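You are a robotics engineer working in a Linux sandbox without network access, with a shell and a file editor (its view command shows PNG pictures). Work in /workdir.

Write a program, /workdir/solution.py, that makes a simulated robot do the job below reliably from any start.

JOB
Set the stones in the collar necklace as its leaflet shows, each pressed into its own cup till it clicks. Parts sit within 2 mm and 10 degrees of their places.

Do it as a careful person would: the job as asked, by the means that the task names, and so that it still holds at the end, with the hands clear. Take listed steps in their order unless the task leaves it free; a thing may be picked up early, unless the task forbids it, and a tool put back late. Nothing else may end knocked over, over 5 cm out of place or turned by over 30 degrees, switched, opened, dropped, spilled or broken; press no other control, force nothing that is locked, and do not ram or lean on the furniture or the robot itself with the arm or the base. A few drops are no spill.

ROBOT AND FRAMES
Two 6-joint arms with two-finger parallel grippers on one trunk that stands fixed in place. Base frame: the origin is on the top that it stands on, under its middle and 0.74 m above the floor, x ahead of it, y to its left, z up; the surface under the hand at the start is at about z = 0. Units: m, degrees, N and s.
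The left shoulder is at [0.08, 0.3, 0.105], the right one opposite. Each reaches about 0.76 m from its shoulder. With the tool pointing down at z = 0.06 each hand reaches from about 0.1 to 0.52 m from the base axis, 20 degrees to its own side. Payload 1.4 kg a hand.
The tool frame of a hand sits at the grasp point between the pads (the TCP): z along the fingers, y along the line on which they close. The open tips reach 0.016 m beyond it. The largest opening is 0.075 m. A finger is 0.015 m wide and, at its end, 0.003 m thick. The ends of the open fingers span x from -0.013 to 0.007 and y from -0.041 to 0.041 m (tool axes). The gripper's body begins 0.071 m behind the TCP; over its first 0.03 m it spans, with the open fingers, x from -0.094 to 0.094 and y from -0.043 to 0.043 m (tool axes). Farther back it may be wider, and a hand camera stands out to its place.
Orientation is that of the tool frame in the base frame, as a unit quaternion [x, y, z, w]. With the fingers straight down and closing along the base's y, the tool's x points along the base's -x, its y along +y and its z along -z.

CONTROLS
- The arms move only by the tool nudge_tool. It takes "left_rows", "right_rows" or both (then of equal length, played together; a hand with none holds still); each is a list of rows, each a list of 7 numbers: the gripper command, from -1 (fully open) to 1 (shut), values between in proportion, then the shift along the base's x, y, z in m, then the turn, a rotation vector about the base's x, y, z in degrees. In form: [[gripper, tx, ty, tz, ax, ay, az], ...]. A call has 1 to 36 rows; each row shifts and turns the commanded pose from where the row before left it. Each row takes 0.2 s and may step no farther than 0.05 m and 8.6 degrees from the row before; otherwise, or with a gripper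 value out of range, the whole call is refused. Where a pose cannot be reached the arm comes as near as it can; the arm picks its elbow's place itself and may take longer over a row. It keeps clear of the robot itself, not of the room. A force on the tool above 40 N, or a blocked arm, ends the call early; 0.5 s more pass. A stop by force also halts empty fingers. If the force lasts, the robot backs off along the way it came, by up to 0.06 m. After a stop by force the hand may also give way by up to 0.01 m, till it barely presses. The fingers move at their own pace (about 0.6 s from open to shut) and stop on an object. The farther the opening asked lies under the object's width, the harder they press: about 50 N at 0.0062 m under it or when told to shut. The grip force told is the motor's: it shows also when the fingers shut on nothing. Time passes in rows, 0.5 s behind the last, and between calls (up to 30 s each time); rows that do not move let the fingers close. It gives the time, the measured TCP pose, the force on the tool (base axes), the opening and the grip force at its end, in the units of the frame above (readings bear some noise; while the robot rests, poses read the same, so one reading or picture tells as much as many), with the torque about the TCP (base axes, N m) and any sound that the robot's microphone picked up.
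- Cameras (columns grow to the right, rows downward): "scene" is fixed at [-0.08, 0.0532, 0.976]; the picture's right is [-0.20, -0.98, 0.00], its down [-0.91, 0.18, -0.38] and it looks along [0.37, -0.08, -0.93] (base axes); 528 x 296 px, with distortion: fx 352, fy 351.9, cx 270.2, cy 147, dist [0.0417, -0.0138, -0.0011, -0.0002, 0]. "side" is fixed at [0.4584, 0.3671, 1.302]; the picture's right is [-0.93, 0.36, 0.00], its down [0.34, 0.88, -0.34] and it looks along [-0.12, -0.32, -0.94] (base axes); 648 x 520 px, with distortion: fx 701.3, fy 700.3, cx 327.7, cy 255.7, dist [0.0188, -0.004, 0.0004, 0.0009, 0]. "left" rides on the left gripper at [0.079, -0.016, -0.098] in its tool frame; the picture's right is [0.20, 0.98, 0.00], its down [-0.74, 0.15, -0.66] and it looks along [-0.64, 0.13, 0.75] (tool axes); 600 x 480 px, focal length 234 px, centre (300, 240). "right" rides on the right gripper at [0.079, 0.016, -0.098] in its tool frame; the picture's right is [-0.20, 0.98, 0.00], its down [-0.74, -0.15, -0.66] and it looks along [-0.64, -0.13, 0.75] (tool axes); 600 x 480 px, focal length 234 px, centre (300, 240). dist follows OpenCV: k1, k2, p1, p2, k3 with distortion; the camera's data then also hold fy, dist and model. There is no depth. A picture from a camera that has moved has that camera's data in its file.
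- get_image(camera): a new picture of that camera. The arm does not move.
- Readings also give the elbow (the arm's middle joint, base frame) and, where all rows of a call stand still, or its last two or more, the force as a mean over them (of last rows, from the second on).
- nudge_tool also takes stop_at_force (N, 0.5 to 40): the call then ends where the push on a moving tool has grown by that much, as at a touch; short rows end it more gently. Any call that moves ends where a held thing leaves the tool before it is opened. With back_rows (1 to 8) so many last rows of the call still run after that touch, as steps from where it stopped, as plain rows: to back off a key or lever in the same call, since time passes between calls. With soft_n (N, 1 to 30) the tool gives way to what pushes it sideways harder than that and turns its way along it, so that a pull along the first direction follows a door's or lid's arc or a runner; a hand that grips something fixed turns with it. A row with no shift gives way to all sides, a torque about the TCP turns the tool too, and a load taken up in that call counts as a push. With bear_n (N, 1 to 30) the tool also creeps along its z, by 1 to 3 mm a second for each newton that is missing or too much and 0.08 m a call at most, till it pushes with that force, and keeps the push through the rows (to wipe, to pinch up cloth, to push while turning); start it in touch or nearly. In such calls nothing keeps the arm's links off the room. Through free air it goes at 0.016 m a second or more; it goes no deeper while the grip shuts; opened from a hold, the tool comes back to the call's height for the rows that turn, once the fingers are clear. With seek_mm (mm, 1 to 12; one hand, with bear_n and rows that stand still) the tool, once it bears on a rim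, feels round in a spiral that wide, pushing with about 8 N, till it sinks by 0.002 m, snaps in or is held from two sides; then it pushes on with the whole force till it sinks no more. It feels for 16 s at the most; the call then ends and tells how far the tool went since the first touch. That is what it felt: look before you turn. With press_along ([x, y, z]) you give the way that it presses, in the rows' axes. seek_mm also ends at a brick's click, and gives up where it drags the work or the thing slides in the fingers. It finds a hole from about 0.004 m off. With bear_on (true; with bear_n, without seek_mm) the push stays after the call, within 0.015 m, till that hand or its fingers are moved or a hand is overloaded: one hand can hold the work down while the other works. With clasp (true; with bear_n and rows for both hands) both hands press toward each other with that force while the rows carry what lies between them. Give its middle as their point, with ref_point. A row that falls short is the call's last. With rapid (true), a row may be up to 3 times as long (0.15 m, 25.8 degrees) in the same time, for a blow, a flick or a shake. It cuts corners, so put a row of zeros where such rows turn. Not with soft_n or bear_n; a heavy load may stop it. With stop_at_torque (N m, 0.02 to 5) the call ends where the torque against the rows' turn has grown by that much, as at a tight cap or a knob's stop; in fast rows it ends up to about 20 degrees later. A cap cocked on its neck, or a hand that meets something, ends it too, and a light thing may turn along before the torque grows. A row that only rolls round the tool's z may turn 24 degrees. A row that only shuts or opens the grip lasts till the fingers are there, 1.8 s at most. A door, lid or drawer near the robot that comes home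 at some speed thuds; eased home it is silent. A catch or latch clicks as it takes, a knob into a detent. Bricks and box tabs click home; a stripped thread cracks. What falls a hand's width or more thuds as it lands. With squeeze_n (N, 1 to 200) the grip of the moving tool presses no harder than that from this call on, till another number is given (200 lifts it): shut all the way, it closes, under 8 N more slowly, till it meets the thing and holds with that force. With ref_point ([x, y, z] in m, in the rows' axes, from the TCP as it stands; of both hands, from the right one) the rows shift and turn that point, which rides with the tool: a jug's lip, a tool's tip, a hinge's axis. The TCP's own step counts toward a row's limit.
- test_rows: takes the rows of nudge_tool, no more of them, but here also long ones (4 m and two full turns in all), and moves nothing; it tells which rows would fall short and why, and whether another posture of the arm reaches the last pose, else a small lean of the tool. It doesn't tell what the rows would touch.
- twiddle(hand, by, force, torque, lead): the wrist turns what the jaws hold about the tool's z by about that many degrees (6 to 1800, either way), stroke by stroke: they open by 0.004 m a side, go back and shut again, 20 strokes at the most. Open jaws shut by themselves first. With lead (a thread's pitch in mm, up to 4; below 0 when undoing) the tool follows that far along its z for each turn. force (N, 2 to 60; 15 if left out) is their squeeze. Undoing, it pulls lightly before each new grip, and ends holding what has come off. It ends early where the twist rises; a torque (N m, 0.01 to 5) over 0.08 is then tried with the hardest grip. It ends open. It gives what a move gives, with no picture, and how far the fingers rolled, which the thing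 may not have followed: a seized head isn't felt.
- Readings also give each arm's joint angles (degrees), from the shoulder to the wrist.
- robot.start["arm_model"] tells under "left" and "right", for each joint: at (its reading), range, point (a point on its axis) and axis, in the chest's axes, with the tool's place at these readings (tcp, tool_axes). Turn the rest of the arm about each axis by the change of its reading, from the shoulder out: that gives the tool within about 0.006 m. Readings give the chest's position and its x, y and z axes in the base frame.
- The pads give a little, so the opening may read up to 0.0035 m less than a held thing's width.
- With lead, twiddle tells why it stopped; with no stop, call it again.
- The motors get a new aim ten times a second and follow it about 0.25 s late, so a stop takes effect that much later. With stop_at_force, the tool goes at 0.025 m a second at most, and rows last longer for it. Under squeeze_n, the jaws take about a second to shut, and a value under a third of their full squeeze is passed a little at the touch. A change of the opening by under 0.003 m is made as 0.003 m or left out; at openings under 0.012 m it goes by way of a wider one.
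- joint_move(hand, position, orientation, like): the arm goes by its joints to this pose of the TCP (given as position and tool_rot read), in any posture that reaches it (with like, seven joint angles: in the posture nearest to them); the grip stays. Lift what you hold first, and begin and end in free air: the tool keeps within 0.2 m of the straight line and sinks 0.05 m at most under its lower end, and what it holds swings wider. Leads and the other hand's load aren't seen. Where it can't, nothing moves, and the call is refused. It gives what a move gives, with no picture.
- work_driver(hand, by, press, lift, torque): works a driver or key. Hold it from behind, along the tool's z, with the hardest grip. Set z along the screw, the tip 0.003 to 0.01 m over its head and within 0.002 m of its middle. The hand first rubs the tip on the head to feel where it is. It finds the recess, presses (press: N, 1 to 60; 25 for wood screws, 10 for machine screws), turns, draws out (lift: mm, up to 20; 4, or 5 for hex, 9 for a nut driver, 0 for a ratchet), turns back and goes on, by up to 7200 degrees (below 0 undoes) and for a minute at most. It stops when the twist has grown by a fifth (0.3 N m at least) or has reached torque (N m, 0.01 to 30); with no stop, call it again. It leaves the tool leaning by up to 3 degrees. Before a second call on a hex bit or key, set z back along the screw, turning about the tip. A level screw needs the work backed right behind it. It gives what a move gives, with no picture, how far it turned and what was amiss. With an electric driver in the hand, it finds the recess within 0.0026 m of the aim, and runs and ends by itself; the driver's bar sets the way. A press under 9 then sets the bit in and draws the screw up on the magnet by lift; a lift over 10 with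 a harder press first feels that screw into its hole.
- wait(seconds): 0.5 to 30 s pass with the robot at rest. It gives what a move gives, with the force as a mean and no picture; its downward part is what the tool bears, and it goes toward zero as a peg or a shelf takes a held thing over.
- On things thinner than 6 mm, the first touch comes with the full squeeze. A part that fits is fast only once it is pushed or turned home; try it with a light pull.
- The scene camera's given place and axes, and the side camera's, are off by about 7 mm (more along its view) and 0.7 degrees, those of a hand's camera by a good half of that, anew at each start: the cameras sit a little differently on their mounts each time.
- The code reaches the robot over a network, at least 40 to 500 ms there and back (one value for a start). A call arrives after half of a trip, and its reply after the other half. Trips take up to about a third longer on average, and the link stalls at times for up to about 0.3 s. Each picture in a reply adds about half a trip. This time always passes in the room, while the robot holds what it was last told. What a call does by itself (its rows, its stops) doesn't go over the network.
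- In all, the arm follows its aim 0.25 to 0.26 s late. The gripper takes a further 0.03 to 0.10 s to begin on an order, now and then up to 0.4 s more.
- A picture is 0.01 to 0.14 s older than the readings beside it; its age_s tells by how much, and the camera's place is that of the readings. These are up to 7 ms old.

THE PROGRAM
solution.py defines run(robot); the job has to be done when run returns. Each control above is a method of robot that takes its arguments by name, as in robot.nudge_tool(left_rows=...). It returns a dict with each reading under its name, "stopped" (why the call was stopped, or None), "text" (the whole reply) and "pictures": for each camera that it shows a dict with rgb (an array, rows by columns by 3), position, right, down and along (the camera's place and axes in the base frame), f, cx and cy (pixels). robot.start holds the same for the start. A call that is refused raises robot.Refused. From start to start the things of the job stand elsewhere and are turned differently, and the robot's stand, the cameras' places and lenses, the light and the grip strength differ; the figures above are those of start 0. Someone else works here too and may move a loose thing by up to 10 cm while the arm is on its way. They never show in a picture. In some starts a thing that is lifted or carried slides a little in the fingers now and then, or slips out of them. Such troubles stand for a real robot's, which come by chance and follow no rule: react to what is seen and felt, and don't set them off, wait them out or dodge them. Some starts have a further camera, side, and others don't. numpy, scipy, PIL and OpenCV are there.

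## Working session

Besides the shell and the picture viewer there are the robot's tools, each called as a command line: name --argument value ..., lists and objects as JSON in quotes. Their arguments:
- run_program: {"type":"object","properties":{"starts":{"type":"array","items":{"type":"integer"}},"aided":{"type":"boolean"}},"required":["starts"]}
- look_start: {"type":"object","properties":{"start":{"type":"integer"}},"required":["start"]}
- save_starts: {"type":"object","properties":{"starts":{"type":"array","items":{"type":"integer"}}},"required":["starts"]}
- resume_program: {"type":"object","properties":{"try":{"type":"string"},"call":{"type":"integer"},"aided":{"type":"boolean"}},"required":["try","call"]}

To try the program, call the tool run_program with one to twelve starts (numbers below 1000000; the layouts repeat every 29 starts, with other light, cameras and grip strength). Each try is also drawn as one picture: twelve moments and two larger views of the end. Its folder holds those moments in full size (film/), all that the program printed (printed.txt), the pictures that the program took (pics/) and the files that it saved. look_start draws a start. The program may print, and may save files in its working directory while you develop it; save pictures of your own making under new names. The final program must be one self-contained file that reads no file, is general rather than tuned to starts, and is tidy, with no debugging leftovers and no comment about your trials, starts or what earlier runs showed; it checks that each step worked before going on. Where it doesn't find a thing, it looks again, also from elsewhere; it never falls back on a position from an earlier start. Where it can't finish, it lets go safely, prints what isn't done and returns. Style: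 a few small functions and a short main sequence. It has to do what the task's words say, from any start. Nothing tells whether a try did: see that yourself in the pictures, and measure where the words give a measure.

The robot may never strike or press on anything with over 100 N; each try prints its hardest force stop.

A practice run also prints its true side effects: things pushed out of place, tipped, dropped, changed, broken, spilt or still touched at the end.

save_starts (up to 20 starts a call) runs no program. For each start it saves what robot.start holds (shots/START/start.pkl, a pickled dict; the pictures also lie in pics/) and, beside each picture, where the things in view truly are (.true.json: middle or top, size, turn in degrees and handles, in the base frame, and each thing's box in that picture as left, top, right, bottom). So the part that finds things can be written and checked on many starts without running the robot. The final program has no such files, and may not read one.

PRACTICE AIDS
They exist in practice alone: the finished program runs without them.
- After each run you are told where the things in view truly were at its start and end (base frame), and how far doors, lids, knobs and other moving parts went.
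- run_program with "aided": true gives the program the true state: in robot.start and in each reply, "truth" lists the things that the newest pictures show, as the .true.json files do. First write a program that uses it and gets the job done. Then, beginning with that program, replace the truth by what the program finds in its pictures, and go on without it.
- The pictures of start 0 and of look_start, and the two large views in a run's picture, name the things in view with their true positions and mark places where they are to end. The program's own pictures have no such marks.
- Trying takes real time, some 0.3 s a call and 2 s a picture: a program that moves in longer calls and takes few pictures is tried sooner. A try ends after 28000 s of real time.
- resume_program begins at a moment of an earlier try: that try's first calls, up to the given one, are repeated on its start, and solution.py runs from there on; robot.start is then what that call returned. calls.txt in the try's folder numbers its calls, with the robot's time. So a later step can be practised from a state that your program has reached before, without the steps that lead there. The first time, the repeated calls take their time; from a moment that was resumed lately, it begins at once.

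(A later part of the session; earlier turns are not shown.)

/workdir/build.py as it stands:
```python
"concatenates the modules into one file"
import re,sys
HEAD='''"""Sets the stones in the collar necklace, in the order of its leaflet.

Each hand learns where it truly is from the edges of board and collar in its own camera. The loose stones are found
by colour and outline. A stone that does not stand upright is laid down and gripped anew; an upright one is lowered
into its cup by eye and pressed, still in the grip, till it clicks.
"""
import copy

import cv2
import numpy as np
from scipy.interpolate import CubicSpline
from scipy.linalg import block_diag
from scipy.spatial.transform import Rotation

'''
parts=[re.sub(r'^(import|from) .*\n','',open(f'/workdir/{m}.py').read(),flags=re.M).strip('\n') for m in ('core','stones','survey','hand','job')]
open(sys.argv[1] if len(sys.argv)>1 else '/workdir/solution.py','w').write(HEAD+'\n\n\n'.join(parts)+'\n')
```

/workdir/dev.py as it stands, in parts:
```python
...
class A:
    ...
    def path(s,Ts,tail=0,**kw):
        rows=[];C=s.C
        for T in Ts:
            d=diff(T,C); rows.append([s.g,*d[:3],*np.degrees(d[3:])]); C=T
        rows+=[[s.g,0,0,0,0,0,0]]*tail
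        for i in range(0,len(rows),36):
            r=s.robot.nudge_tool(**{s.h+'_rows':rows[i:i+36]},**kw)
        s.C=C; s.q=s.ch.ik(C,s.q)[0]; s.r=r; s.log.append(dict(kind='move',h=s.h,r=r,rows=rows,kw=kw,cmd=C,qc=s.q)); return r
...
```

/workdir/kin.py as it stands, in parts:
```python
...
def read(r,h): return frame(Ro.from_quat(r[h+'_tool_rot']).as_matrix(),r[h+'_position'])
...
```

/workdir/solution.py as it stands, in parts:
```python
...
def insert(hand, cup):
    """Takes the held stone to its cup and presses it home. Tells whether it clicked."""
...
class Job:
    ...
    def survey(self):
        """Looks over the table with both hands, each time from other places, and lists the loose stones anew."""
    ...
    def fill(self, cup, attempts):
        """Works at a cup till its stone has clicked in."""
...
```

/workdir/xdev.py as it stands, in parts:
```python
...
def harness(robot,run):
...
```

```bash
cd /workdir && cat stub.py stub_near.py; cat tmp/sv.py; cat tmp/ov.py; cat > stub_white.py <<'E'
import sys; sys.path.insert(0,'/workdir')
import xdev, job as J
def only_white(robot):
    job=J.Job(robot)
    job.survey()
    for cup in job.cups:
        if cup.colour=='white': job.fill(cup,range(5))
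    job.survey()
def run(robot): xdev.harness(robot,only_white)
E
cp stub_white.py solution.py; python - <<'E'
import sys; sys.path.insert(0,'/workdir')
import glob,json
for f in sorted(glob.glob('/workdir/shots/*/pics/*scene.true.json'))[:1]: print(f, open(f).read()[:400])
E
```

```text
import os; os.environ['OMP_NUM_THREADS']=os.environ['OPENBLAS_NUM_THREADS']='1'
import sys; sys.path.insert(0,'/workdir')
import xdev, job
def run(robot): xdev.harness(robot,job.run)
import os; os.environ['OMP_NUM_THREADS']=os.environ['OPENBLAS_NUM_THREADS']='1'
import sys; sys.path.insert(0,'/workdir')
import xdev, job
def near(robot):
    j=job.Job(robot); j.survey(); cup=job.Cup('teal',78,0); cup.colour='none'
    def r(s): return min(h.reach(s.middle()) for h in j.hands)
    for k in range(7):
        s=min(j.stones,key=r)
        if r(s)>0.115: break
        if not j.advance(s,cup,max(k-3,0)): j.survey()
    print('nearest',s.colour,round(r(s),3)); j.finish=lambda:0
    for h in j.hands: h.park()
def run(robot): xdev.harness(robot,near)
"survey candidates for white"
import sys; sys.path.insert(0,'/workdir')
from xdev import *
import survey as SV
np.set_printoptions(precision=2)
run=int(sys.argv[1])
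for s in map(int,sys.argv[2].split(',')):
    V,E=load(run,s); groups=[]; last=-9; b=boards()[s%29]
    for i,e in V.items():
        if 'survey' in e['stack'] and e['path']:
            if i-last>6 or (groups and groups[-1][-1]['side']=='right' and e['side']=='left'): groups.append([])
            groups[-1].append(e); last=i
    seen=set()
    for g in groups:
        T={}
        for e in g:
            for t in e['truth']:
                if 'round stone' in t['name'] or 'stone' in t['name']: T[(t['name'],tuple(np.round(t['centre'],2)))]=t
        P={k:np.array(t['centre'])-b for k,t in T.items()}
        incup=lambda p,c: p[2]<0.0215 and any(length(p[:2]-cup_place(d,a))<0.006 for cc,d,a in sum(LEAFLET,[]) if cc==c)
        whites=[P[k] for k in T if k[0].startswith('white') and not incup(P[k],'white')]
        key=tuple(sorted(tuple(np.round(w,2)) for w in whites))
        if not whites or sum(k==key for k,_ in seen)>=int(sys.argv[3]): continue
        seen.add((key,g[0]['id']))
        views=[view(e) for e in g]
        taken=[P[k] for k in T if not any(P[k] is w for w in whites)]
        log=[]; f=SV.fit_stone
        def spy(c,place,near,r): 
            out=f(c,place,near,r); log.append((place,out,colour_match(c,out[0],near))); return out
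        SV.fit_stone=spy; H=SV.evidence('white',views); ev=SV.evidence; SV.evidence=lambda *a:H.copy()
        found=find_stones('white',len(whites),views,g[-1]['board'],taken,[]); SV.fit_stone=f; SV.evidence=ev
        ok=sum(any(length((st.middle()-w)[:2])<0.012 for st in found) for w in whites)
        o=[]
        for place,(pose,sc,_),m in log:
            h=H[np.unravel_index(np.argmin(length(AREA-place)),H.shape)]; p=apply(pose,MIDDLE['round'])
            tr=any(length((p-w)[:2])<0.012 for w in whites)
            if tr or sc>0.24: o.append(f"{'*' if tr else ''}{'T' if ground_height(p)==0 else 'M'}({(p+b)[0]:.2f},{(p+b)[1]:.2f}) h{h:.2f} s{sc:.2f}"+(f' m{m:.1f}' if m<.9 else ''))
        print(s,g[0]['id'],f'{ok}/{len(whites)}',' | '.join(o),flush=True)
"overlay of fits: ov.py RUN START firstviewid[,..] -> tmp/ov.png"
import sys; sys.path.insert(0,'/workdir')
from xdev import *
run,s=int(sys.argv[1]),int(sys.argv[2]); V,E=load(run,s); rows=[]
for i in map(int,sys.argv[3].split(',')):
    f=[e for e in E if e['kind']=='fit' and e['views'][0]==i]; h=[e for e in E if e['kind']=='hold' and e['view']==i]
    if f: f=f[-1]; ims=[overlay(view(V[k]),CUT[f['colour']],f['pose'],24,4) for k in f['views']]
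    elif h: ims=[overlay(view(V[i]),CUT[h[0]['colour']],h[0]['pose'],24,4)]
    rows.append(np.hstack(ims+[0*ims[0]]*(5-len(ims))))
cv2.imwrite('/workdir/tmp/ov.png',np.vstack(rows))
/workdir/shots/0/pics/000_scene.true.json {"time_s": 0.0, "things": [{"name": "teal round stone", "centre": [0.514, 0.127, 0.008], "size": [0.016, 0.016, 0.015], "yaw": 116.0, "tilt": 90, "foot_top_z": [-0.004, 0.019], "box": [208, 90, 214, 96]}, {"name": "teal round stone", "centre": [0.34, 0.184, 0.018], "size": [0.016, 0.016, 0.015], "yaw": 158.0, "tilt": 0, "foot_top_z": [0.01, 0.025], "box": [196, 142, 202, 149]}, {"name": "teal roun
```

```bash
cd /workdir && sed -i "1i import os; os.environ['OMP_NUM_THREADS']=os.environ['OPENBLAS_NUM_THREADS']='1'" stub_white.py && cp stub_white.py solution.py
```

```text
(no output)
```

run_program --starts '[1040,1069,1098,1053]' --aided true

```text
start 1040: the program ran to its end; ended at 975 s after 565 calls; force stops 0; side effects: none; picture: runs/034_start1040/film.png
truly, at the start (base frame, m): teal round stone middle [0.513, 0.188, 0.008], turned 93.0 degrees; teal round stone middle [0.437, 0.143, 0.018], turned -39.0 degrees; teal round stone middle [0.459, -0.204, 0.018], turned -82.0 degrees; red round stone middle [0.332, 0.22, 0.018], turned -138.0 degrees; red round stone middle [0.39, -0.215, 0.018], turned -39.0 degrees; white round stone middle [0.338, -0.335, 0.008], turned 170.0 degrees; white round stone middle [0.49, 0.12, 0.018], turned -27.0 degrees; purple square stone middle [0.367, 0.136, 0.017], turned 7.0 degrees; purple square stone middle [0.26, 0.276, 0.007], turned 180.0 degrees; green square stone middle [0.185, -0.062, 0.007], turned -144.0 degrees; green square stone middle [0.458, 0.193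, 0.017], turned 44.0 degrees; blue oval stone middle [0.198, 0.203, 0.008], turned 60.0 degrees; pink drop stone middle [0.288, -0.215, 0.018], turned 76.0 degrees; teal t-shirt middle [0.356, -0.562, 0.036], its own corners (two of the hem, then the upper outer ends) [[0.36, -0.641, 0.005], [0.352, -0.569, 0.005], [0.454, -0.513, 0.005], [0.279, -0.617, 0.005]], the middle of its top edge [0.379, -0.478, 0.009], 20% lying open; white basket middle [0.365, -0.565, 0.043], turned 0.0 degrees; short brown ring cone middle [0.675, 0.295, 0.028], turned -90.0 degrees
truly, at the end (base frame, m): teal round stone middle [0.513, 0.188, 0.008], turned 93.0 degrees; teal round stone middle [0.437, 0.143, 0.018], turned -39.0 degrees; teal round stone middle [0.459, -0.204, 0.018], turned -82.0 degrees; red round stone middle [0.332, 0.22, 0.018], turned -138.0 degrees; red round stone middle [0.39, -0.215, 0.018], turned -39.0 degrees; white round stone middle [0.338, -0.335, 0.008], turned 170.0 degrees; white round stone middle [0.393, 0.054, 0.021], turned 171.0 degrees; purple square stone middle [0.367, 0.136, 0.017], turned 7.0 degrees; purple square stone middle [0.26, 0.276, 0.007], turned 180.0 degrees; green square stone middle [0.185, -0.062, 0.007], turned -144.0 degrees; green square stone middle [0.458, 0.193, 0.017], turned 44.0 degrees; blue oval stone middle [0.198, 0.203, 0.008], turned 60.0 degrees; pink drop stone middle [0.288, -0.215, 0.018], turned 76.0 degrees; collar necklace middle [0.364, -0.02, 0.013], turned -89.0 degrees; black project board middle [0.36, -0.02, 0.01], turned -90.0 degrees
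real 681s cpu 120s sim 975s calls 565 pics 217

start 1069: the program ran to its end; ended at 495 s after 284 calls; force stops 0; side effects: none; picture: runs/034_start1069/film.png
truly, at the start (base frame, m): teal round stone middle [0.513, 0.188, 0.008], turned 93.0 degrees; teal round stone middle [0.437, 0.143, 0.018], turned -39.0 degrees; teal round stone middle [0.459, -0.204, 0.018], turned -82.0 degrees; red round stone middle [0.332, 0.22, 0.018], turned -138.0 degrees; red round stone middle [0.39, -0.215, 0.018], turned -39.0 degrees; white round stone middle [0.338, -0.335, 0.008], turned 170.0 degrees; white round stone middle [0.49, 0.12, 0.018], turned -27.0 degrees; purple square stone middle [0.367, 0.136, 0.017], turned 7.0 degrees; purple square stone middle [0.26, 0.276, 0.007], turned 180.0 degrees; green square stone middle [0.185, -0.062, 0.007], turned -144.0 degrees; green square stone middle [0.458, 0.193, 0.017], turned 44.0 degrees; blue oval stone middle [0.198, 0.203, 0.008], turned 60.0 degrees; pink drop stone middle [0.288, -0.215, 0.018], turned 76.0 degrees; teal t-shirt middle [0.356, -0.562, 0.036], its own corners (two of the hem, then the upper outer ends) [[0.36, -0.641, 0.005], [0.352, -0.569, 0.005], [0.454, -0.513, 0.005], [0.279, -0.617, 0.005]], the middle of its top edge [0.379, -0.478, 0.009], 20% lying open; white basket middle [0.365, -0.565, 0.043], turned 0.0 degrees; short brown ring cone middle [0.675, 0.295, 0.028], turned -90.0 degrees
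truly, at the end (base frame, m): teal round stone middle [0.513, 0.188, 0.008], turned 93.0 degrees; teal round stone middle [0.437, 0.143, 0.018], turned -39.0 degrees; teal round stone middle [0.459, -0.204, 0.018], turned -82.0 degrees; red round stone middle [0.332, 0.22, 0.018], turned -138.0 degrees; red round stone middle [0.39, -0.215, 0.018], turned -39.0 degrees; white round stone middle [0.395, -0.093, 0.021], turned -45.0 degrees; white round stone middle [0.395, 0.053, 0.021], turned -32.0 degrees; purple square stone middle [0.367, 0.136, 0.017], turned 7.0 degrees; purple square stone middle [0.26, 0.276, 0.007], turned 180.0 degrees; green square stone middle [0.185, -0.062, 0.007], turned -144.0 degrees; green square stone middle [0.458, 0.193, 0.017], turned 44.0 degrees; blue oval stone middle [0.198, 0.203, 0.008], turned 60.0 degrees; pink drop stone middle [0.288, -0.215, 0.018], turned 76.0 degrees; collar necklace middle [0.365, -0.02, 0.013], turned -90.0 degrees; black project board middle [0.36, -0.02, 0.01], turned -90.0 degrees
real 357s cpu 52s sim 495s calls 284 pics 105

start 1098: the program ran to its end; ended at 658 s after 328 calls; force stops 0; side effects: none; picture: runs/034_start1098/film.png
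truly, at the start (base frame, m): teal round stone middle [0.513, 0.188, 0.008], turned 93.0 degrees; teal round stone middle [0.437, 0.143, 0.018], turned -39.0 degrees; teal round stone middle [0.459, -0.204, 0.018], turned -82.0 degrees; red round stone middle [0.332, 0.22, 0.018], turned -138.0 degrees; red round stone middle [0.39, -0.215, 0.018], turned -39.0 degrees; white round stone middle [0.338, -0.335, 0.008], turned 170.0 degrees; white round stone middle [0.49, 0.12, 0.018], turned -27.0 degrees; purple square stone middle [0.367, 0.136, 0.017], turned 7.0 degrees; purple square stone middle [0.26, 0.276, 0.007], turned 180.0 degrees; green square stone middle [0.185, -0.062, 0.007], turned -144.0 degrees; green square stone middle [0.458, 0.193, 0.017], turned 44.0 degrees; blue oval stone middle [0.198, 0.203, 0.008], turned 60.0 degrees; pink drop stone middle [0.288, -0.215, 0.018], turned 76.0 degrees; teal t-shirt middle [0.356, -0.562, 0.036], its own corners (two of the hem, then the upper outer ends) [[0.36, -0.641, 0.005], [0.352, -0.569, 0.005], [0.454, -0.513, 0.005], [0.279, -0.617, 0.005]], the middle of its top edge [0.379, -0.478, 0.009], 20% lying open; white basket middle [0.365, -0.565, 0.043], turned 0.0 degrees; short brown ring cone middle [0.675, 0.295, 0.028], turned -90.0 degrees
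truly, at the end (base frame, m): teal round stone middle [0.513, 0.188, 0.008], turned 93.0 degrees; teal round stone middle [0.437, 0.143, 0.018], turned -39.0 degrees; teal round stone middle [0.459, -0.204, 0.018], turned -82.0 degrees; red round stone middle [0.332, 0.22, 0.018], turned -139.0 degrees; red round stone middle [0.39, -0.215, 0.018], turned -39.0 degrees; white round stone middle [0.394, -0.094, 0.021], turned -168.0 degrees; white round stone middle [0.395, 0.052, 0.021], turned 131.0 degrees; purple square stone middle [0.367, 0.136, 0.017], turned 7.0 degrees; purple square stone middle [0.26, 0.276, 0.007], turned 180.0 degrees; green square stone middle [0.185, -0.062, 0.007], turned -144.0 degrees; green square stone middle [0.458, 0.193, 0.017], turned 44.0 degrees; blue oval stone middle [0.198, 0.203, 0.008], turned 60.0 degrees; pink drop stone middle [0.288, -0.215, 0.018], turned 76.0 degrees; collar necklace middle [0.365, -0.021, 0.013], turned -90.0 degrees; black project board middle [0.36, -0.02, 0.01], turned -90.0 degrees; collar leaflet middle [0.63, -0.02, 0.133], turned -90.0 degrees
real 456s cpu 55s sim 658s calls 328 pics 122

start 1053: the program ran to its end; ended at 544 s after 276 calls; force stops 0; side effects: none; picture: runs/034_start1053/film.png
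truly, at the start (base frame, m): teal round stone middle [0.512, 0.049, 0.008], turned 0.0 degrees; teal round stone middle [0.522, 0.122, 0.008], turned -13.0 degrees; teal round stone middle [0.433, 0.063, 0.018], turned -166.0 degrees; red round stone middle [0.223, 0.079, 0.018], turned 109.0 degrees; red round stone middle [0.454, -0.253, 0.018], turned -155.0 degrees; white round stone middle [0.345, -0.377, 0.008], turned -153.0 degrees; white round stone middle [0.492, -0.284, 0.018], turned 140.0 degrees; purple square stone middle [0.389, -0.25, 0.017], turned -156.0 degrees; purple square stone middle [0.233, 0.152, 0.017], turned 165.0 degrees; green square stone middle [0.193, -0.207, 0.007], turned -8.0 degrees; green square stone middle [0.472, 0.078, 0.017], turned 101.0 degrees; blue oval stone middle [0.199, 0.196, 0.008], turned -72.0 degrees; pink drop stone middle [0.232, -0.256, 0.018], turned 33.0 degrees; black project board middle [0.36, -0.07, 0.01], turned -90.0 degrees; collar necklace middle [0.365, -0.07, 0.013], turned -90.0 degrees; short brown ring cone middle [0.675, 0.245, 0.028], turned -90.0 degrees
truly, at the end (base frame, m): teal round stone middle [0.512, 0.049, 0.008], turned 0.0 degrees; teal round stone middle [0.522, 0.122, 0.008], turned -13.0 degrees; teal round stone middle [0.433, 0.063, 0.018], turned -166.0 degrees; red round stone middle [0.223, 0.079, 0.018], turned 109.0 degrees; red round stone middle [0.454, -0.253, 0.018], turned -155.0 degrees; white round stone middle [0.393, -0.143, 0.021], turned 177.0 degrees; white round stone middle [0.395, 0.002, 0.021], turned -166.0 degrees; purple square stone middle [0.389, -0.25, 0.017], turned -156.0 degrees; purple square stone middle [0.233, 0.152, 0.017],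 turned 165.0 degrees; green square stone middle [0.193, -0.207, 0.007], turned -8.0 degrees; green square stone middle [0.472, 0.078, 0.017], turned 101.0 degrees; blue oval stone middle [0.199, 0.196, 0.008], turned -72.0 degrees; pink drop stone middle [0.232, -0.256, 0.018], turned 33.0 degrees; collar necklace middle [0.365, -0.07, 0.013], turned -91.0 degrees; black project board middle [0.36, -0.07, 0.01], turned -90.0 degrees
real 381s cpu 51s sim 544s calls 276 pics 105
```

```bash
cd /workdir && python build.py && md5sum solution.py && python tmp/sm.py 34 1040,1069,1098,1053; grep -E "white|survey $|calibrate" runs/034_start1040/log.txt | cut -c1-210 | head -60; python tmp/sv.py 34 1040,1069,1098,1053 3
```

```text
300db743a6b06b4305e0bcc52b9b3c1d  solution.py
== 1040
SURVEY | #73 wh t0 L z18.1 z15.4 b16 SET | #129 wh t177(true0) t0 R-lost | SURVEY | #206 wh t0 t0 R-lost | SURVEY | #277 wh t0(e173) t91(true0)(e172) L-lost | SURVEY | #353 wh t172(true0)(e172) t88(true0)(e174) L-lost | SURVEY | #426 wh t90(true0)(e175) t12(e171) L-lost | SURVEY | SURVEY
== 1069
SURVEY | #73 wh t65(true0)(e222) t0(e206) L-lost | SURVEY | #148 wh t0 L z14.3 b16 SET | #189 wh t0 R z14.7 b16 SET | SURVEY
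== 1098
SURVEY | #73 wh t0 L z14.8 b16 SET | #114 wh t173(true0)(e54) t176(true0)(e54) R-lost | SURVEY | #189 wh t174(true0) t175(true0) R put | #217 wh t95 R put | #237 wh t0 R z15.7 b16 SET | SURVEY
== 1053
SURVEY | #72 wh t0 R z14.2 b16 SET | #107 wh t87(true0)(e54) t107(true0)(e56) R-lost | SURVEY | #178 wh t0 t0 R z14.1 b16 SET | SURVEY
     0 #0    survey 
    27 #18     calibrate: left [328, 351, 371, 375]
    80 #54     calibrate: right [378, 350, 354, 398]
            white [130.1 139.7  18. ] tilt 0 yaw 175 | true[-0.  0. -0.] tilt 0 yaw -27
            white [ -21.5 -311.6   10.5] tilt 51 yaw 90 | true[-0. -3. -2.] tilt 0 yaw 170
   105 #73   advance ======== white [34.  72.8] 0 from white [130.1 139.7  17.6]
   141 #83       fit_stone: [(29, 106), (30, 32), (31, 71)] score 0.62 lead 0.11 match 1.00 white [129.8 139.4  18.1] tilt 0 yaw 0 | true[ 0.  1. -0.] tilt 0 yaw -27
   149 #85       still_there: True 32 83 white [130.  139.5  18.4] tilt 0 yaw 0 | true[-0.  0. -0.] tilt 0 yaw -27
   173 #96         check_hold: True 36 188 held [ 0.4 -0.  15.8] axis [-0.01, -0.0, -1.0] F [6.1, -2.0, -0.1] base [34.8 74.9 34.5] white [34.9 74.9 41.9] tilt 1 yaw -165 | true[ 0.  0. -1.] tilt 1 yaw 168
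   199 #108        touch 42 209 base [35.7 72.  18.1] F [-0.8, 0.7, 3.3] white [35.6 72.  25.5] tilt 1 yaw -165 | true[ 0. -0. -2.] tilt 1 yaw 169
   202 #111        check_hold: True 43 211 held [ 0.4 -0.1 15.8] axis [-0.02, 0.0, -1.0] F [-3.6, 0.9, -2.9] base [34.2 72.8 34.9] white [34.1 72.9 42.3] tilt 1 yaw -165 | true[-0.  0. -1.] tilt 1 yaw 169
   227 #123        touch 49 208 base [33.2 72.9 15.4] F [1.8, -0.1, 5.2] white [33.1 73.  22.8] tilt 1 yaw -165 | true[-0.  0. -1.] tilt 1 yaw 170
   241 #128      let_go: white [33.2 71.7 20.1] tilt 2 slant 0
   242 #129  advance ======== white [ 34.  -72.8] 0 from white [ -21.5 -311.9   10.3]
   259 #139      fit_stone: [(50, 18), (51, 24), (52, 69)] score 0.32 lead 0.02 match 1.00 white [ -21.2 -314.9    7. ] tilt 177 yaw -173 | true[-1. -0.  1.] tilt 0 yaw 170
   270 #144      fit_stone: [(50, 18), (51, 24), (52, 69), (53, 0), (54, 0)] score 0.32 lead 0.01 match 1.00 white [ -20.6 -315.3    7.7] tilt 0 yaw -130 | true[-1.  0.  0.] tilt 0 yaw 170
   270 #144  survey 
   290 #156    calibrate: left [307, 342, 355, 347]
   338 #186    calibrate: right [332, 329, 344, 375]
            white [33.2 73.7 20.8] tilt 0 yaw -164 | true[-0.  0.  0.] tilt 0 yaw 171
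            white [ -22.6 -313.5    8.9] tilt 17 yaw 118 | true[ 1. -2. -1.] tilt 0 yaw 170
   364 #206  advance ======== white [ 34.  -72.8] 0 from white [ -22.6 -313.6    8.5]
   390 #214      fit_stone: [(79, 17), (80, 23), (81, 63)] score 0.31 lead 0.01 match 1.00 white [ -21.2 -315.2    7.5] tilt 0 yaw -23 | true[-1.  0.  0.] tilt 0 yaw 170
   400 #219      fit_stone: [(79, 17), (80, 23), (81, 63), (82, 0), (83, 0)] score 0.31 lead 0.06 match 1.00 white [ -20.9 -314.9    7.6] tilt 0 yaw -93 | true[-1. -0.  0.] tilt 0 yaw 170
   400 #219  survey 
   421 #231    calibrate: left [334, 337, 368, 374]
   467 #261    calibrate: right [371, 334, 339, 381]
            white [33.2 73.7 20.8] tilt 0 yaw -164 | true[-0.  0.  0.] tilt 0 yaw 171
            white [-83.2 247.2  18.1] tilt 95 yaw 65 | true[ 116. -173.    3.] tilt 0 yaw 171
   490 #277  advance ======== white [ 34.  -72.8] 0 from white [-83.1 247.6  18.2]
   521 #289      fit_stone: [(107, 55), (108, 19), (109, 40)] score 0.11 lead 0.07 match 0.98 white [-75.7 246.7  18. ] tilt 0 yaw 99 | true[ 109. -173.    3.] tilt 0 yaw 171
   527 #295      fit_stone: [(107, 55), (108, 19), (109, 40), (110, 36), (111, 30)] score 0.06 lead 0.00 match 0.96 white [-76.7 245.8  16.2] tilt 91 yaw 39 | true[ 110. -172.    5.] tilt 0 yaw 171
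   527 #295  survey 
   545 #305    calibrate: left [324, 336, 359, 361]
   591 #335    calibrate: right [343, 330, 337, 387]
            white [33.2 73.7 20.8] tilt 0 yaw -164 | true[-0.  0.  0.] tilt 0 yaw 171
            white [116.8 248.3  18.4] tilt 91 yaw 173 | true[ -84. -174.    3.] tilt 0 yaw 171
   616 #353  advance ======== white [ 34.  -72.8] 0 from white [116.8 248.7  18.4]
   646 #363      fit_stone: [(136, 0), (137, 29), (138, 72)] score 0.03 lead 0.00 match 0.95 white [122.3 245.9  16.6] tilt 172 yaw 164 | true[ -89. -172.    4.] tilt 0 yaw 171
   656 #367      fit_stone: [(136, 0), (137, 29), (138, 72), (139, 27), (140, 32)] score 0.05 lead 0.02 match 0.93 white [125.6 248.4  16.5] tilt 88 yaw 81 | true[ -93. -174.    4.] tilt 0 yaw 171
   656 #367  survey 
   674 #376    calibrate: left [348, 344, 360, 372]
   719 #406    calibrate: right [344, 344, 339, 381]
            white [33.2 73.7 20.8] tilt 0 yaw -164 | true[-0.  0.  0.] tilt 0 yaw 171
            white [-123.4  246.6   18.4] tilt 121 yaw 130 | true[ 156. -173.    3.] tilt 0 yaw 171
   743 #426  advance ======== white [ 34.  -72.8] 1 from white [-123.7  246.6   18.6]
   775 #438      fit_stone: [(165, 51), (166, 19), (167, 34)] score 0.06 lead 0.00 match 0.87 white [-128.8  248.7   16.8] tilt 90 yaw -4 | true[ 162. -175.    4.] tilt 0 yaw 171
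   781 #444      fit_stone: [(165, 51), (166, 19), (167, 34), (168, 30), (169, 34)] score 0.03 lead 0.02 match 0.85 white [-128.8  245.4   17.1] tilt 12 yaw -90 | true[ 162. -171.    4.] tilt 0 yaw 171
   781 #444  survey 
   798 #454    calibrate: left [337, 338, 372, 378]
   843 #485    calibrate: right [344, 332, 344, 384]
            white [33.2 73.7 20.8] tilt 0 yaw -164 | true[-0.  0.  0.] tilt 0 yaw 171
            white [-123.7  195.1   18.6] tilt 115 yaw -173 | true[ 157. -121.    2.] tilt 0 yaw 171
   869 #503  survey 
   903 #515    calibrate: left [325, 343, 356, 372]
   948 #546    calibrate: right [348, 331, 339, 362]
            white [33.2 73.7 20.8] tilt 0 yaw -164 | true[-0.  0.  0.] tilt 0 yaw 171
            white [-124.1  167.6   18.4] tilt 115 yaw -167 | true[157. -94.   3.] tilt 0 yaw 171
1040 3 2/2 *T(0.34,-0.33) h1.09 s0.36 | *M(0.49,0.12) h0.38 s0.55 | M(0.24,-0.27) h0.30 s0.29 | M(0.27,0.23) h0.26 s0.37 | M(0.32,0.23) h0.24 s0.35 | T(0.54,-0.08) h0.24 s0.26 | M(0.33,0.23) h0.23 s0.34 m0.5 | M(0.34,-0.27) h0.21 s0.24 | T(0.54,-0.16) h0.20 s0.28 | M(0.48,0.23) h0.20 s0.32 | M(0.41,0.23) h0.20 s0.25
1040 55 1/1 *T(0.34,-0.33) h1.20 s0.32 | *T(0.34,-0.35) h0.33 s0.26 | T(0.54,-0.02) h0.31 s0.33 m0.9 | M(0.28,0.23) h0.25 s0.30 | T(0.54,-0.08) h0.21 s0.26 | T(0.54,-0.14) h0.20 s0.30 | T(0.54,0.04) h0.20 s0.26 | T(0.54,-0.15) h0.20 s0.31 | T(0.07,0.40) h0.20 s0.27
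1040 84 1/1 *T(0.34,-0.34) h1.09 s0.36 | M(0.28,0.23) h0.49 s0.33 | M(0.33,0.23) h0.29 s0.29 m0.4 | M(0.26,0.23) h0.28 s0.29 | T(0.54,-0.12) h0.23 s0.25 | M(0.24,-0.26) h0.21 s0.26 m0.9 | T(0.54,-0.08) h0.20 s0.30 | T(0.54,-0.15) h0.19 s0.30 | M(0.35,0.23) h0.17 s0.32
1040 112 1/1 *T(0.34,-0.34) h0.85 s0.39 | T(0.08,-0.40) h0.31 s0.30 | M(0.33,0.23) h0.22 s0.28 m0.5 | T(0.54,0.09) h0.22 s0.30 | M(0.48,0.23) h0.20 s0.35 | T(0.54,-0.02) h0.20 s0.32 | M(0.48,0.23) h0.19 s0.26 | M(0.24,0.23) h0.19 s0.29 | M(0.42,0.23) h0.18 s0.35
1069 3 1/2 *T(0.34,-0.34) h0.78 s0.48 | T(0.54,-0.02) h0.32 s0.42 | T(0.54,0.04) h0.31 s0.30 | M(0.33,0.23) h0.27 s0.38 m0.5 | T(0.54,0.06) h0.26 s0.31 | T(0.54,-0.08) h0.26 s0.32 | M(0.27,0.23) h0.25 s0.38 | T(0.54,-0.14) h0.25 s0.33 | T(0.54,-0.10) h0.24 s0.31 | M(0.48,0.23) h0.23 s0.30 | T(0.54,0.11) h0.22 s0.38
1069 34 2/2 *T(0.34,-0.34) h1.06 s0.44 | *M(0.49,0.12) h0.38 s0.58 | T(0.53,-0.10) h0.33 s0.33 | M(0.33,0.23) h0.29 s0.32 m0.4 | M(0.28,0.23) h0.26 s0.24 | M(0.24,-0.27) h0.24 s0.34 m0.9 | T(0.54,0.06) h0.23 s0.29 | M(0.48,-0.27) h0.22 s0.26 | T(0.51,0.19) h0.22 s0.51 m0.2 | T(0.54,0.12) h0.21 s0.34 m0.8 | M(0.24,0.23) h0.18 s0.27 | T(0.54,-0.02) h0.18 s0.46
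1098 3 2/2 *T(0.34,-0.34) h0.93 s0.43 | *M(0.49,0.12) h0.36 s0.62 | M(0.27,0.23) h0.33 s0.36 | M(0.33,0.23) h0.32 s0.28 m0.5 | T(0.54,-0.16) h0.31 s0.28 | T(0.54,-0.04) h0.30 s0.32 | M(0.27,0.23) h0.29 s0.37 | T(0.54,0.00) h0.27 s0.25 | T(0.54,0.04) h0.26 s0.27 | T(0.54,0.10) h0.23 s0.32
1098 48 1/1 *T(0.34,-0.39) h0.85 s0.43 | T(0.28,0.24) h0.40 s0.28 m0.8 | T(0.34,-0.40) h0.28 s0.27 | T(0.54,-0.04) h0.27 s0.30 | T(0.54,-0.01) h0.25 s0.33 | M(0.48,0.23) h0.25 s0.37 m0.9 | M(0.33,0.23) h0.25 s0.37 m0.5 | T(0.54,-0.02) h0.23 s0.37
1053 3 2/2 *T(0.35,-0.38) h0.98 s0.44 | *M(0.49,-0.28) h0.90 s0.50 | T(0.25,-0.46) h0.30 s0.26 | T(0.30,-0.45) h0.27 s0.30 | M(0.42,0.18) h0.20 s0.31 m0.7 | M(0.24,0.17) h0.19 s0.25 | T(0.54,0.07) h0.19 s0.34 m0.9 | T(0.54,-0.01) h0.19 s0.30
1053 46 1/1 *T(0.29,-0.43) h1.33 s0.43 | M(0.31,-0.32) h0.60 s0.29 m0.8 | T(0.30,-0.46) h0.34 s0.31 | *T(0.29,-0.44) h0.24 s0.31 | T(0.44,-0.49) h0.24 s0.28 | T(0.54,-0.13) h0.22 s0.28 | T(0.54,0.07) h0.20 s0.34
```

```bash
cd /workdir && cat > tmp/ws.py <<'E'
"final close-up scores, real against false"
import re,glob,sys
import numpy as np
rows=[]
for f in sorted(glob.glob('/workdir/runs/0[23]*/log.txt')):
    if int(f.split('/')[-2][:3])<21: continue
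    last=None
    for l in open(f):
        m=re.search(r'fit_stone: \[(.*?)\] score (\S+) lead (\S+) match (\S+) (\w+) \[(.*?)\] tilt (\d+).*?(?:true\[(.*?)\] tilt (\d+))?',l)
        if m:
            t=re.search(r'true\[(.*?)\] tilt (\d+)',l); e=np.linalg.norm([float(x) for x in t[1].split()]) if t else 999
            last=(f.split('/')[-2],m[5],float(m[2]),float(m[4]),[float(x) for x in m[6].split()],e,m[1].count('('),int(m[7]),t and int(t[2]),re.search(r'\((\d+)',m[1])[1])
        if 'inspect:' in l and last: rows.append(last+(l.split()[-1],)); last=None
for white in (True,False):
    R=[r for r in rows if (r[1]=='white')==white]
    for real in (True,False):
        for table in (True,False):
            S=sorted(r[2] for r in R if (r[5]<6)==real and (r[4][2]<13)==table)
            print('white' if white else 'colour','real' if real else 'false','table' if table else 'board',len(S),S[:14] if real else S[::-1][:14])
print()
for r in rows:
    if (r[5]>=6 and r[2]>0.17) or (r[5]<6 and r[2]<0.33): print(r)
E
python tmp/ws.py | cut -c1-170
```

```text
white real table 29 [0.31, 0.32, 0.36, 0.37, 0.41, 0.42, 0.42, 0.43, 0.43, 0.44, 0.44, 0.44, 0.44, 0.44]
white real board 96 [0.46, 0.55, 0.56, 0.58, 0.58, 0.59, 0.6, 0.6, 0.61, 0.62, 0.62, 0.62, 0.62, 0.64]
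white false table 92 [0.4, 0.4, 0.4, 0.4, 0.4, 0.39, 0.39, 0.39, 0.39, 0.39, 0.39, 0.39, 0.39, 0.38]
white false board 15 [0.75, 0.65, 0.31, 0.25, 0.16, 0.16, 0.11, 0.1, 0.07, 0.06, 0.05, 0.05, 0.03, 0.0]
colour real table 193 [0.27, 0.3, 0.3, 0.31, 0.32, 0.33, 0.33, 0.33, 0.33, 0.33, 0.34, 0.34, 0.34, 0.34]
colour real board 411 [0.33, 0.34, 0.34, 0.34, 0.35, 0.35, 0.35, 0.35, 0.35, 0.36, 0.36, 0.36, 0.36, 0.36]
colour false table 6 [0.53, 0.51, 0.44, 0.41, 0.22, 0.11]
colour false board 17 [0.53, 0.5, 0.49, 0.49, 0.47, 0.47, 0.42, 0.41, 0.35, 0.09, 0.08, 0.08, 0.07, 0.06]

('021_start59', 'pink', 0.35, 0.97, [0.4, -162.5, 18.5], np.float64(13.0), 5, 0, 0, '219', 'True')
('021_start59', 'blue', 0.44, 0.91, [-177.7, 193.5, 7.5], np.float64(11.180339887498949), 3, 0, 0, '231', 'True')
('021_start59', 'blue', 0.47, 0.98, [-1.1, -161.2, 18.2], np.float64(13.0), 3, 0, 0, '256', 'True')
('021_start67', 'teal', 0.32, 0.77, [160.6, 195.3, 7.2], np.float64(3.3166247903554), 5, 165, 180, '104', 'True')
('023_start73', 'white', 0.27, 0.66, [189.4, -109.5, 7.4], np.float64(238.82210952924774), 5, 90, 0, '176', 'False')
('025_start16', 'blue', 0.22, 0.71, [-156.1, 224.2, 8.0], np.float64(6.0), 5, 167, 0, '44', 'False')
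('025_start28', 'white', 0.31, 1.0, [-182.7, -201.9, 7.7], np.float64(6.324555320336759), 1, 90, 90, '29', 'False')
('025_start28', 'white', 0.3, 1.0, [-175.4, -184.5, 9.8], np.float64(15.748015748023622), 1, 69, 90, '54', 'False')
('025_start28', 'white', 0.31, 1.0, [-191.1, -207.8, 10.0], np.float64(13.564659966250536), 1, 66, 90, '78', 'False')
('025_start57', 'white', 0.33, 0.98, [-173.2, -188.0, 8.3], np.float64(14.422205101855956), 1, 115, 90, '29', 'True')
('026_start79', 'white', 0.31, 1.0, [-35.2, 153.4, 20.7], np.float64(7.874007874011811), 5, 71, 0, '108', 'False')
('028_start89', 'green', 0.31, 0.68, [-177.6, -92.3, 7.5], np.float64(2.0), 5, 0, 0, '361', 'True')
('028_start91', 'white', 0.26, 0.87, [-33.5, -267.9, 10.7], np.float64(312.365170913788), 5, 51, 0, '183', 'False')
('028_start91', 'white', 0.23, 1.0, [63.5, -415.0, 7.8], np.float64(452.14820579097733), 5, 87, 0, '212', 'False')
('028_start91', 'white', 0.21, 1.0, [-60.1, -401.3, 7.5], np.float64(448.0825816744052), 5, 156, 0, '270', 'False')
('028_start91', 'white', 0.28, 0.3, [-35.5, -280.7, 9.1], np.float64(325.5718046760192), 5, 111, 0, '328', 'False')
('028_start91', 'white', 0.25, 0.89, [-43.1, -252.5, 20.6], np.float64(298.9648808806814), 5, 68, 0, '357', 'False')
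('028_start91', 'white', 0.18, 1.0, [71.8, -398.2, 7.3], np.float64(435.86809931446004), 5, 163, 0, '386', 'False')
('028_start91', 'white', 0.2, 1.0, [68.0, -415.7, 10.5], np.float64(453.3442400648761), 5, 38, 0, '414', 'False')
('028_start91', 'white', 0.26, 0.14, [-143.1, 288.2, 8.5], np.float64(279.89283663573815), 5, 13, 0, '443', 'False')
('028_start91', 'white', 0.2, 1.0, [83.6, -423.5, 8.3], np.float64(462.78504729517783), 5, 114, 0, '472', 'False')
('028_start91', 'white', 0.27, 1.0, [34.5, -433.8, 7.6], np.float64(470.388137605531), 5, 91, 0, '501', 'False')
('028_start91', 'white', 0.34, 0.94, [185.6, -143.9, 10.8], np.float64(234.21571253867663), 5, 41, 0, '529', 'True')
('028_start91', 'white', 0.33, 0.33, [195.7, -134.2, 7.7], np.float64(233.54228739138443), 5, 91, 0, '534', 'True')
('028_start91', 'white', 0.4, 0.07, [203.6, -131.5, 10.6], np.float64(237.42156599601478), 5, 45, 0, '539', 'False')
('028_start91', 'white', 0.29, 0.18, [-40.5, -288.5, 7.4], np.float64(333.8562564937192), 5, 178, 0, '568', 'False')
('028_start91', 'white', 0.29, 0.93, [188.0, 138.4, 7.5], np.float64(164.59951397255097), 5, 91, 0, '650', 'False')
('028_start92', 'white', 0.65, 0.84, [-23.5, -45.0, 21.4], np.float64(10.63014581273465), 3, 93, 90, '221', 'True')
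('028_start92', 'white', 0.75, 1.0, [-21.4, -141.7, 18.3], np.float64(10.816653826391969), 3, 0, 0, '228', 'True')
('028_start92', 'purple', 0.53, 0.95, [91.7, -151.7, 18.1], np.float64(12.84523257866513), 3, 0, 0, '238', 'True')
('028_start92', 'purple', 0.27, 0.66, [-85.1, 299.9, 7.4], np.float64(0.0), 5, 0, 0, '247', 'False')
('028_start92', 'purple', 0.41, 0.67, [-89.6, 294.5, 7.6], np.float64(7.874007874011811), 5, 0, 0, '276', 'True')
('028_start92', 'green', 0.47, 0.94, [119.5, 158.1, 17.9], np.float64(9.273618495495704), 3, 0, 0, '289', 'True')
('028_start92', 'green', 0.51, 0.77, [-173.0, -191.5, 6.5], np.float64(10.770329614269007), 3, 179, 180, '300', 'True')
('028_start92', 'green', 0.49, 0.94, [-1.5, -219.8, 19.0], np.float64(11.661903789690601), 3, 90, 90, '308', 'True')
('028_start92', 'green', 0.5, 0.88, [-1.1, -222.1, 18.2], np.float64(12.569805089976535), 3, 0, 0, '316', 'True')
('028_start92', 'green', 0.42, 0.39, [-56.1, -58.5, 21.9], np.float64(10.816653826391969), 5, 89, 90, '347', 'True')
('028_start92', 'green', 0.49, 0.95, [-98.7, 141.3, 18.1], np.float64(8.54400374531753), 3, 0, 0, '359', 'True')
('028_start92', 'pink', 0.41, 0.96, [-74.4, -186.3, 18.5], np.float64(11.180339887498949), 5, 0, 0, '368', 'True')
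('028_start92', 'blue', 0.53, 0.92, [-184.5, 153.0, 7.5], np.float64(7.810249675906654), 3, 0, 0, '382', 'True')
('028_start95', 'white', 0.32, 0.75, [175.7, -154.3, 7.7], np.float64(183.9701062672955), 5, 90, 0, '165', 'True')
('028_start95', 'white', 0.35, 0.93, [185.4, -154.4, 7.8], np.float64(192.27064258487306), 5, 88, 0, '176', 'True')
('028_start95', 'white', 0.33, 0.58, [190.6, -166.9, 10.3], np.float64(193.39338147930502), 5, 61, 0, '181', 'True')
('028_start95', 'white', 0.35, 0.59, [193.2, -159.3, 7.7], np.float64(197.9520143873257), 5, 90, 0, '186', 'True')
('028_start95', 'white', 0.35, 0.03, [205.1, -146.7, 9.8], np.float64(213.32838535928593), 5, 67, 0, '191', 'False')
('028_start95', 'white', 0.34, 0.53, [188.4, 100.3, 8.0], np.float64(158.09807082946963), 5, 86, 0, '249', 'True')
('028_start95', 'white', 0.39, 0.97, [182.3, 105.4, 9.7], np.float64(154.17522498767434), 5, 30, 0, '254', 'True')
('028_start95', 'white', 0.36, 0.28, [192.3, 101.1, 10.8], np.float64(161.84251604569178), 5, 46, 0, '259', 'False')
('028_start95', 'white', 0.35, 0.51, [191.2, -21.7, 10.5], np.float64(144.8481963988506), 5, 36, 0, '288', 'True')
('028_start95', 'white', 0.37, 0.95, [183.6, -32.6, 7.7], np.float64(142.2181423025909), 5, 88, 0, '293', 'True')
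('028_start95', 'white', 0.37, 0.91, [181.2, -21.5, 10.7], np.float64(135.05554412907307), 5, 41, 0, '298', 'True')
('028_start95', 'white', 0.38, 0.95, [182.9, -22.7, 7.6], np.float64(137.93114224133723), 5, 89, 0, '303', 'True')
('028_start95', 'white', 0.34, 0.93, [182.5, -21.1, 7.7], np.float64(137.33535597216036), 5, 90, 0, '308', 'True')
('028_start95', 'white', 0.38, 0.96, [183.0, -26.5, 7.5], np.float64(139.34130758680286), 5, 91, 0, '313', 'True')
('028_start95', 'white', 0.4, 0.95, [183.1, -22.7, 7.6], np.float64(137.93114224133723), 5, 90, 0, '318', 'True')
('028_start95', 'white', 0.35, 0.94, [182.0, -24.1, 8.0], np.float64(137.2989439143652), 5, 85, 0, '323', 'True')
('028_start95', 'white', 0.36, 0.93, [181.5, -15.9, 10.7], np.float64(133.6600164596728), 5, 42, 0, '351', 'True')
('028_start95', 'white', 0.38, 0.96, [183.0, -26.0, 7.5], np.float64(139.01438774457844), 5, 93, 0, '356', 'True')
('028_start95', 'white', 0.38, 0.91, [181.3, -21.2, 10.7], np.float64(135.05554412907307), 5, 42, 0, '361', 'True')
('028_start95', 'white', 0.38, 0.88, [183.4, -30.6, 10.4], np.float64(140.31749712705113), 5, 39, 0, '366', 'True')
('028_start95', 'white', 0.39, 0.97, [182.5, -24.4, 7.7], np.float64(138.23892360692048), 5, 90, 0, '371', 'True')
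('028_start95', 'white', 0.37, 0.87, [183.9, -21.4, 7.9], np.float64(138.28231991111517), 5, 87, 0, '376', 'True')
('028_start95', 'white', 0.36, 0.53, [190.2, -21.4, 10.5], np.float64(143.61406616345073), 5, 42, 0, '381', 'True')
('028_start95', 'white', 0.37, 0.95, [182.6, -26.5, 7.8], np.float64(139.20129309744217), 5, 87, 0, '386', 'True')
('028_start95', 'white', 0.35, 0.92, [181.5, -17.1, 10.6], np.float64(133.92535234226565), 5, 44, 0, '391', 'True')
('028_start95', 'white', 0.38, 0.95, [182.5, -29.6, 7.9], np.float64(140.22125373851142), 5, 86, 0, '396', 'True')
('028_start95', 'white', 0.39, 0.96, [182.7, -22.7, 7.7], np.float64(137.93114224133723), 5, 89, 0, '401', 'True')
('028_start95', 'white', 0.35, 0.92, [181.7, -21.9, 7.8], np.float64(136.68577102244404), 5, 89, 0, '406', 'True')
('028_start95', 'white', 0.38, 0.85, [184.4, -21.2, 7.9], np.float64(138.28231991111517), 5, 88, 0, '434', 'True')
('028_start95', 'white', 0.39, 0.96, [183.1, -25.6, 7.5], np.float64(139.01438774457844), 5, 91, 0, '439', 'True')
('028_start95', 'white', 0.38, 0.84, [184.9, -21.0, 7.8], np.float64(139.2300254973761), 5, 89, 0, '444', 'True')
('028_start95', 'white', 0.36, 0.9, [181.9, -28.9, 10.7], np.float64(138.56767299770897), 5, 42, 0, '449', 'True')
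('028_start95', 'white', 0.36, 0.81, [185.3, -21.0, 7.8], np.float64(139.2300254973761), 5, 88, 0, '454', 'True')
('028_start95', 'white', 0.39, 0.94, [183.7, -28.4, 7.6], np.float64(140.46707799338606), 5, 92, 0, '459', 'True')
('028_start95', 'white', 0.39, 0.96, [182.7, -26.7, 7.7], np.float64(139.20129309744217), 5, 89, 0, '464', 'True')
('028_start95', 'white', 0.38, 0.9, [181.5, -22.9, 10.7], np.float64(135.66134305689297), 5, 44, 0, '469', 'True')
('028_start95', 'white', 0.36, 0.94, [183.1, -23.1, 7.7], np.float64(137.93114224133723), 5, 92, 0, '474', 'True')
('028_start95', 'white', 0.38, 0.94, [184.1, -30.3, 7.6], np.float64(141.1488575936766), 5, 91, 0, '479', 'True')
('028_start95', 'white', 0.37, 0.86, [185.2, -21.8, 7.9], np.float64(139.52060779684126), 5, 88, 0, '484', 'True')
('028_start95', 'white', 0.37, 0.91, [183.3, -33.7, 10.4], np.float64(141.4142849927121), 5, 35, 0, '489', 'True')
('028_start95', 'white', 0.4, 0.95, [184.5, -24.3, 7.7], np.float64(140.12137595670404), 5, 91, 0, '494', 'True')
('028_start95', 'white', 0.36, 0.92, [182.4, -18.1, 10.5], np.float64(135.15176654413364), 5, 42, 0, '499', 'True')
('028_start95', 'white', 0.3, 1.0, [182.0, 32.9, 10.7], np.float64(130.74020039758238), 5, 40, 0, '528', 'False')
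('028_start95', 'white', 0.36, 0.93, [182.1, -18.0, 10.7], np.float64(135.15176654413364), 5, 45, 0, '557', 'True')
('028_start95', 'white', 0.38, 0.95, [183.8, -26.7, 7.6], np.float64(140.13564856951996), 5, 90, 0, '562', 'True')
('028_start95', 'white', 0.4, 0.9, [185.3, -19.1, 9.9], np.float64(138.4088147481944), 5, 30, 0, '567', 'True')
('028_start95', 'white', 0.35, 0.89, [184.1, -22.1, 7.5], np.float64(138.7155362603627), 5, 91, 0, '572', 'True')
('028_start95', 'white', 0.37, 0.43, [195.8, -21.8, 9.9], np.float64(149.72975656161336), 5, 29, 0, '577', 'True')
('028_start95', 'white', 0.38, 0.95, [184.3, -29.0, 7.6], np.float64(140.80482946262887), 5, 92, 0, '582', 'True')
('028_start95', 'white', 0.37, 0.84, [184.1, -21.4, 9.2], np.float64(138.14847085653898), 5, 77, 0, '587', 'True')
('028_start95', 'white', 0.38, 0.94, [184.4, -31.4, 7.7], np.float64(141.4991166050163), 5, 88, 0, '592', 'True')
('028_start95', 'white', 0.4, 0.97, [183.4, -26.9, 7.9], np.float64(139.20129309744217), 5, 87, 0, '597', 'True')
('028_start95', 'white', 0.36, 0.86, [185.0, -21.6, 8.0], np.float64(139.52060779684126), 5, 88, 0, '602', 'True')
('028_start95', 'white', 0.38, 0.92, [181.9, -21.5, 10.8], np.float64(136.0036764208968), 5, 42, 0, '631', 'True')
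('028_start95', 'white', 0.38, 0.95, [184.0, -28.7, 7.6], np.float64(140.80482946262887), 5, 95, 0, '636', 'True')
('028_start95', 'white', 0.36, 0.93, [183.8, -23.4, 7.6], np.float64(138.87404365107253), 5, 90, 0, '641', 'True')
('028_start95', 'white', 0.38, 0.97, [183.2, -29.4, 7.8], np.float64(139.87494414654827), 5, 90, 0, '646', 'True')
('028_start95', 'white', 0.39, 0.91, [182.9, -22.6, 10.4], np.float64(137.66989503882104), 5, 35, 0, '651', 'True')
('028_start95', 'white', 0.37, 0.91, [182.6, -18.2, 10.5], np.float64(136.10657588816198), 5, 44, 0, '656', 'True')
('028_start95', 'white', 0.31, 1.0, [186.0, -87.3, 10.3], np.float64(170.92103439892938), 5, 38, 0, '661', 'False')
('028_start95', 'white', 0.3, 0.65, [186.2, 94.2, 7.7], np.float64(153.86682553429117), 5, 90, 0, '690', 'False')
('028_start95', 'white', 0.34, 0.93, [182.6, -19.2, 7.9], np.float64(136.7662239004938), 5, 89, 0, '719', 'True')
('028_start95', 'white', 0.37, 0.95, [184.2, -27.3, 7.5], np.float64(140.27473043994775), 5, 91, 0, '724', 'True')
('028_start95', 'white', 0.37, 0.94, [183.5, -29.5, 7.7], np.float64(139.87494414654827), 5, 89, 0, '729', 'True')
('028_start95', 'white', 0.37, 0.91, [182.5, -20.9, 10.5], np.float64(136.95254652615992), 5, 43, 0, '734', 'True')
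('028_start95', 'white', 0.27, 1.0, [172.9, -58.6, 7.8], np.float64(144.37797615980077), 5, 89, 0, '763', 'False')
('028_start95', 'white', 0.36, 0.93, [181.5, -19.0, 10.9], np.float64(134.47676379211393), 5, 42, 0, '792', 'True')
('028_start95', 'white', 0.37, 0.88, [185.0, -30.9, 9.9], np.float64(142.1724305201258), 5, 32, 0, '797', 'True')
('028_start95', 'white', 0.39, 0.97, [183.8, -24.6, 7.5], np.float64(139.63165830140383), 5, 92, 0, '802', 'True')
('028_start95', 'white', 0.35, 0.93, [182.7, -14.2, 10.5], np.float64(135.07405376311175), 5, 42, 0, '807', 'True')
('029_start96', 'teal', 0.3, 0.72, [152.0, 119.1, 8.3], np.float64(0.0), 5, 13, 0, '60', 'True')
('029_start96', 'teal', 0.3, 0.76, [163.1, 193.2, 9.0], np.float64(1.7320508075688772), 5, 16, 180, '80', 'True')
('034_start1040', 'white', 0.32, 1.0, [-20.6, -315.3, 7.7], np.float64(1.0), 5, 0, 0, '50', 'False')
('034_start1040', 'white', 0.31, 1.0, [-20.9, -314.9, 7.6], np.float64(1.0), 5, 0, 0, '79', 'False')
```

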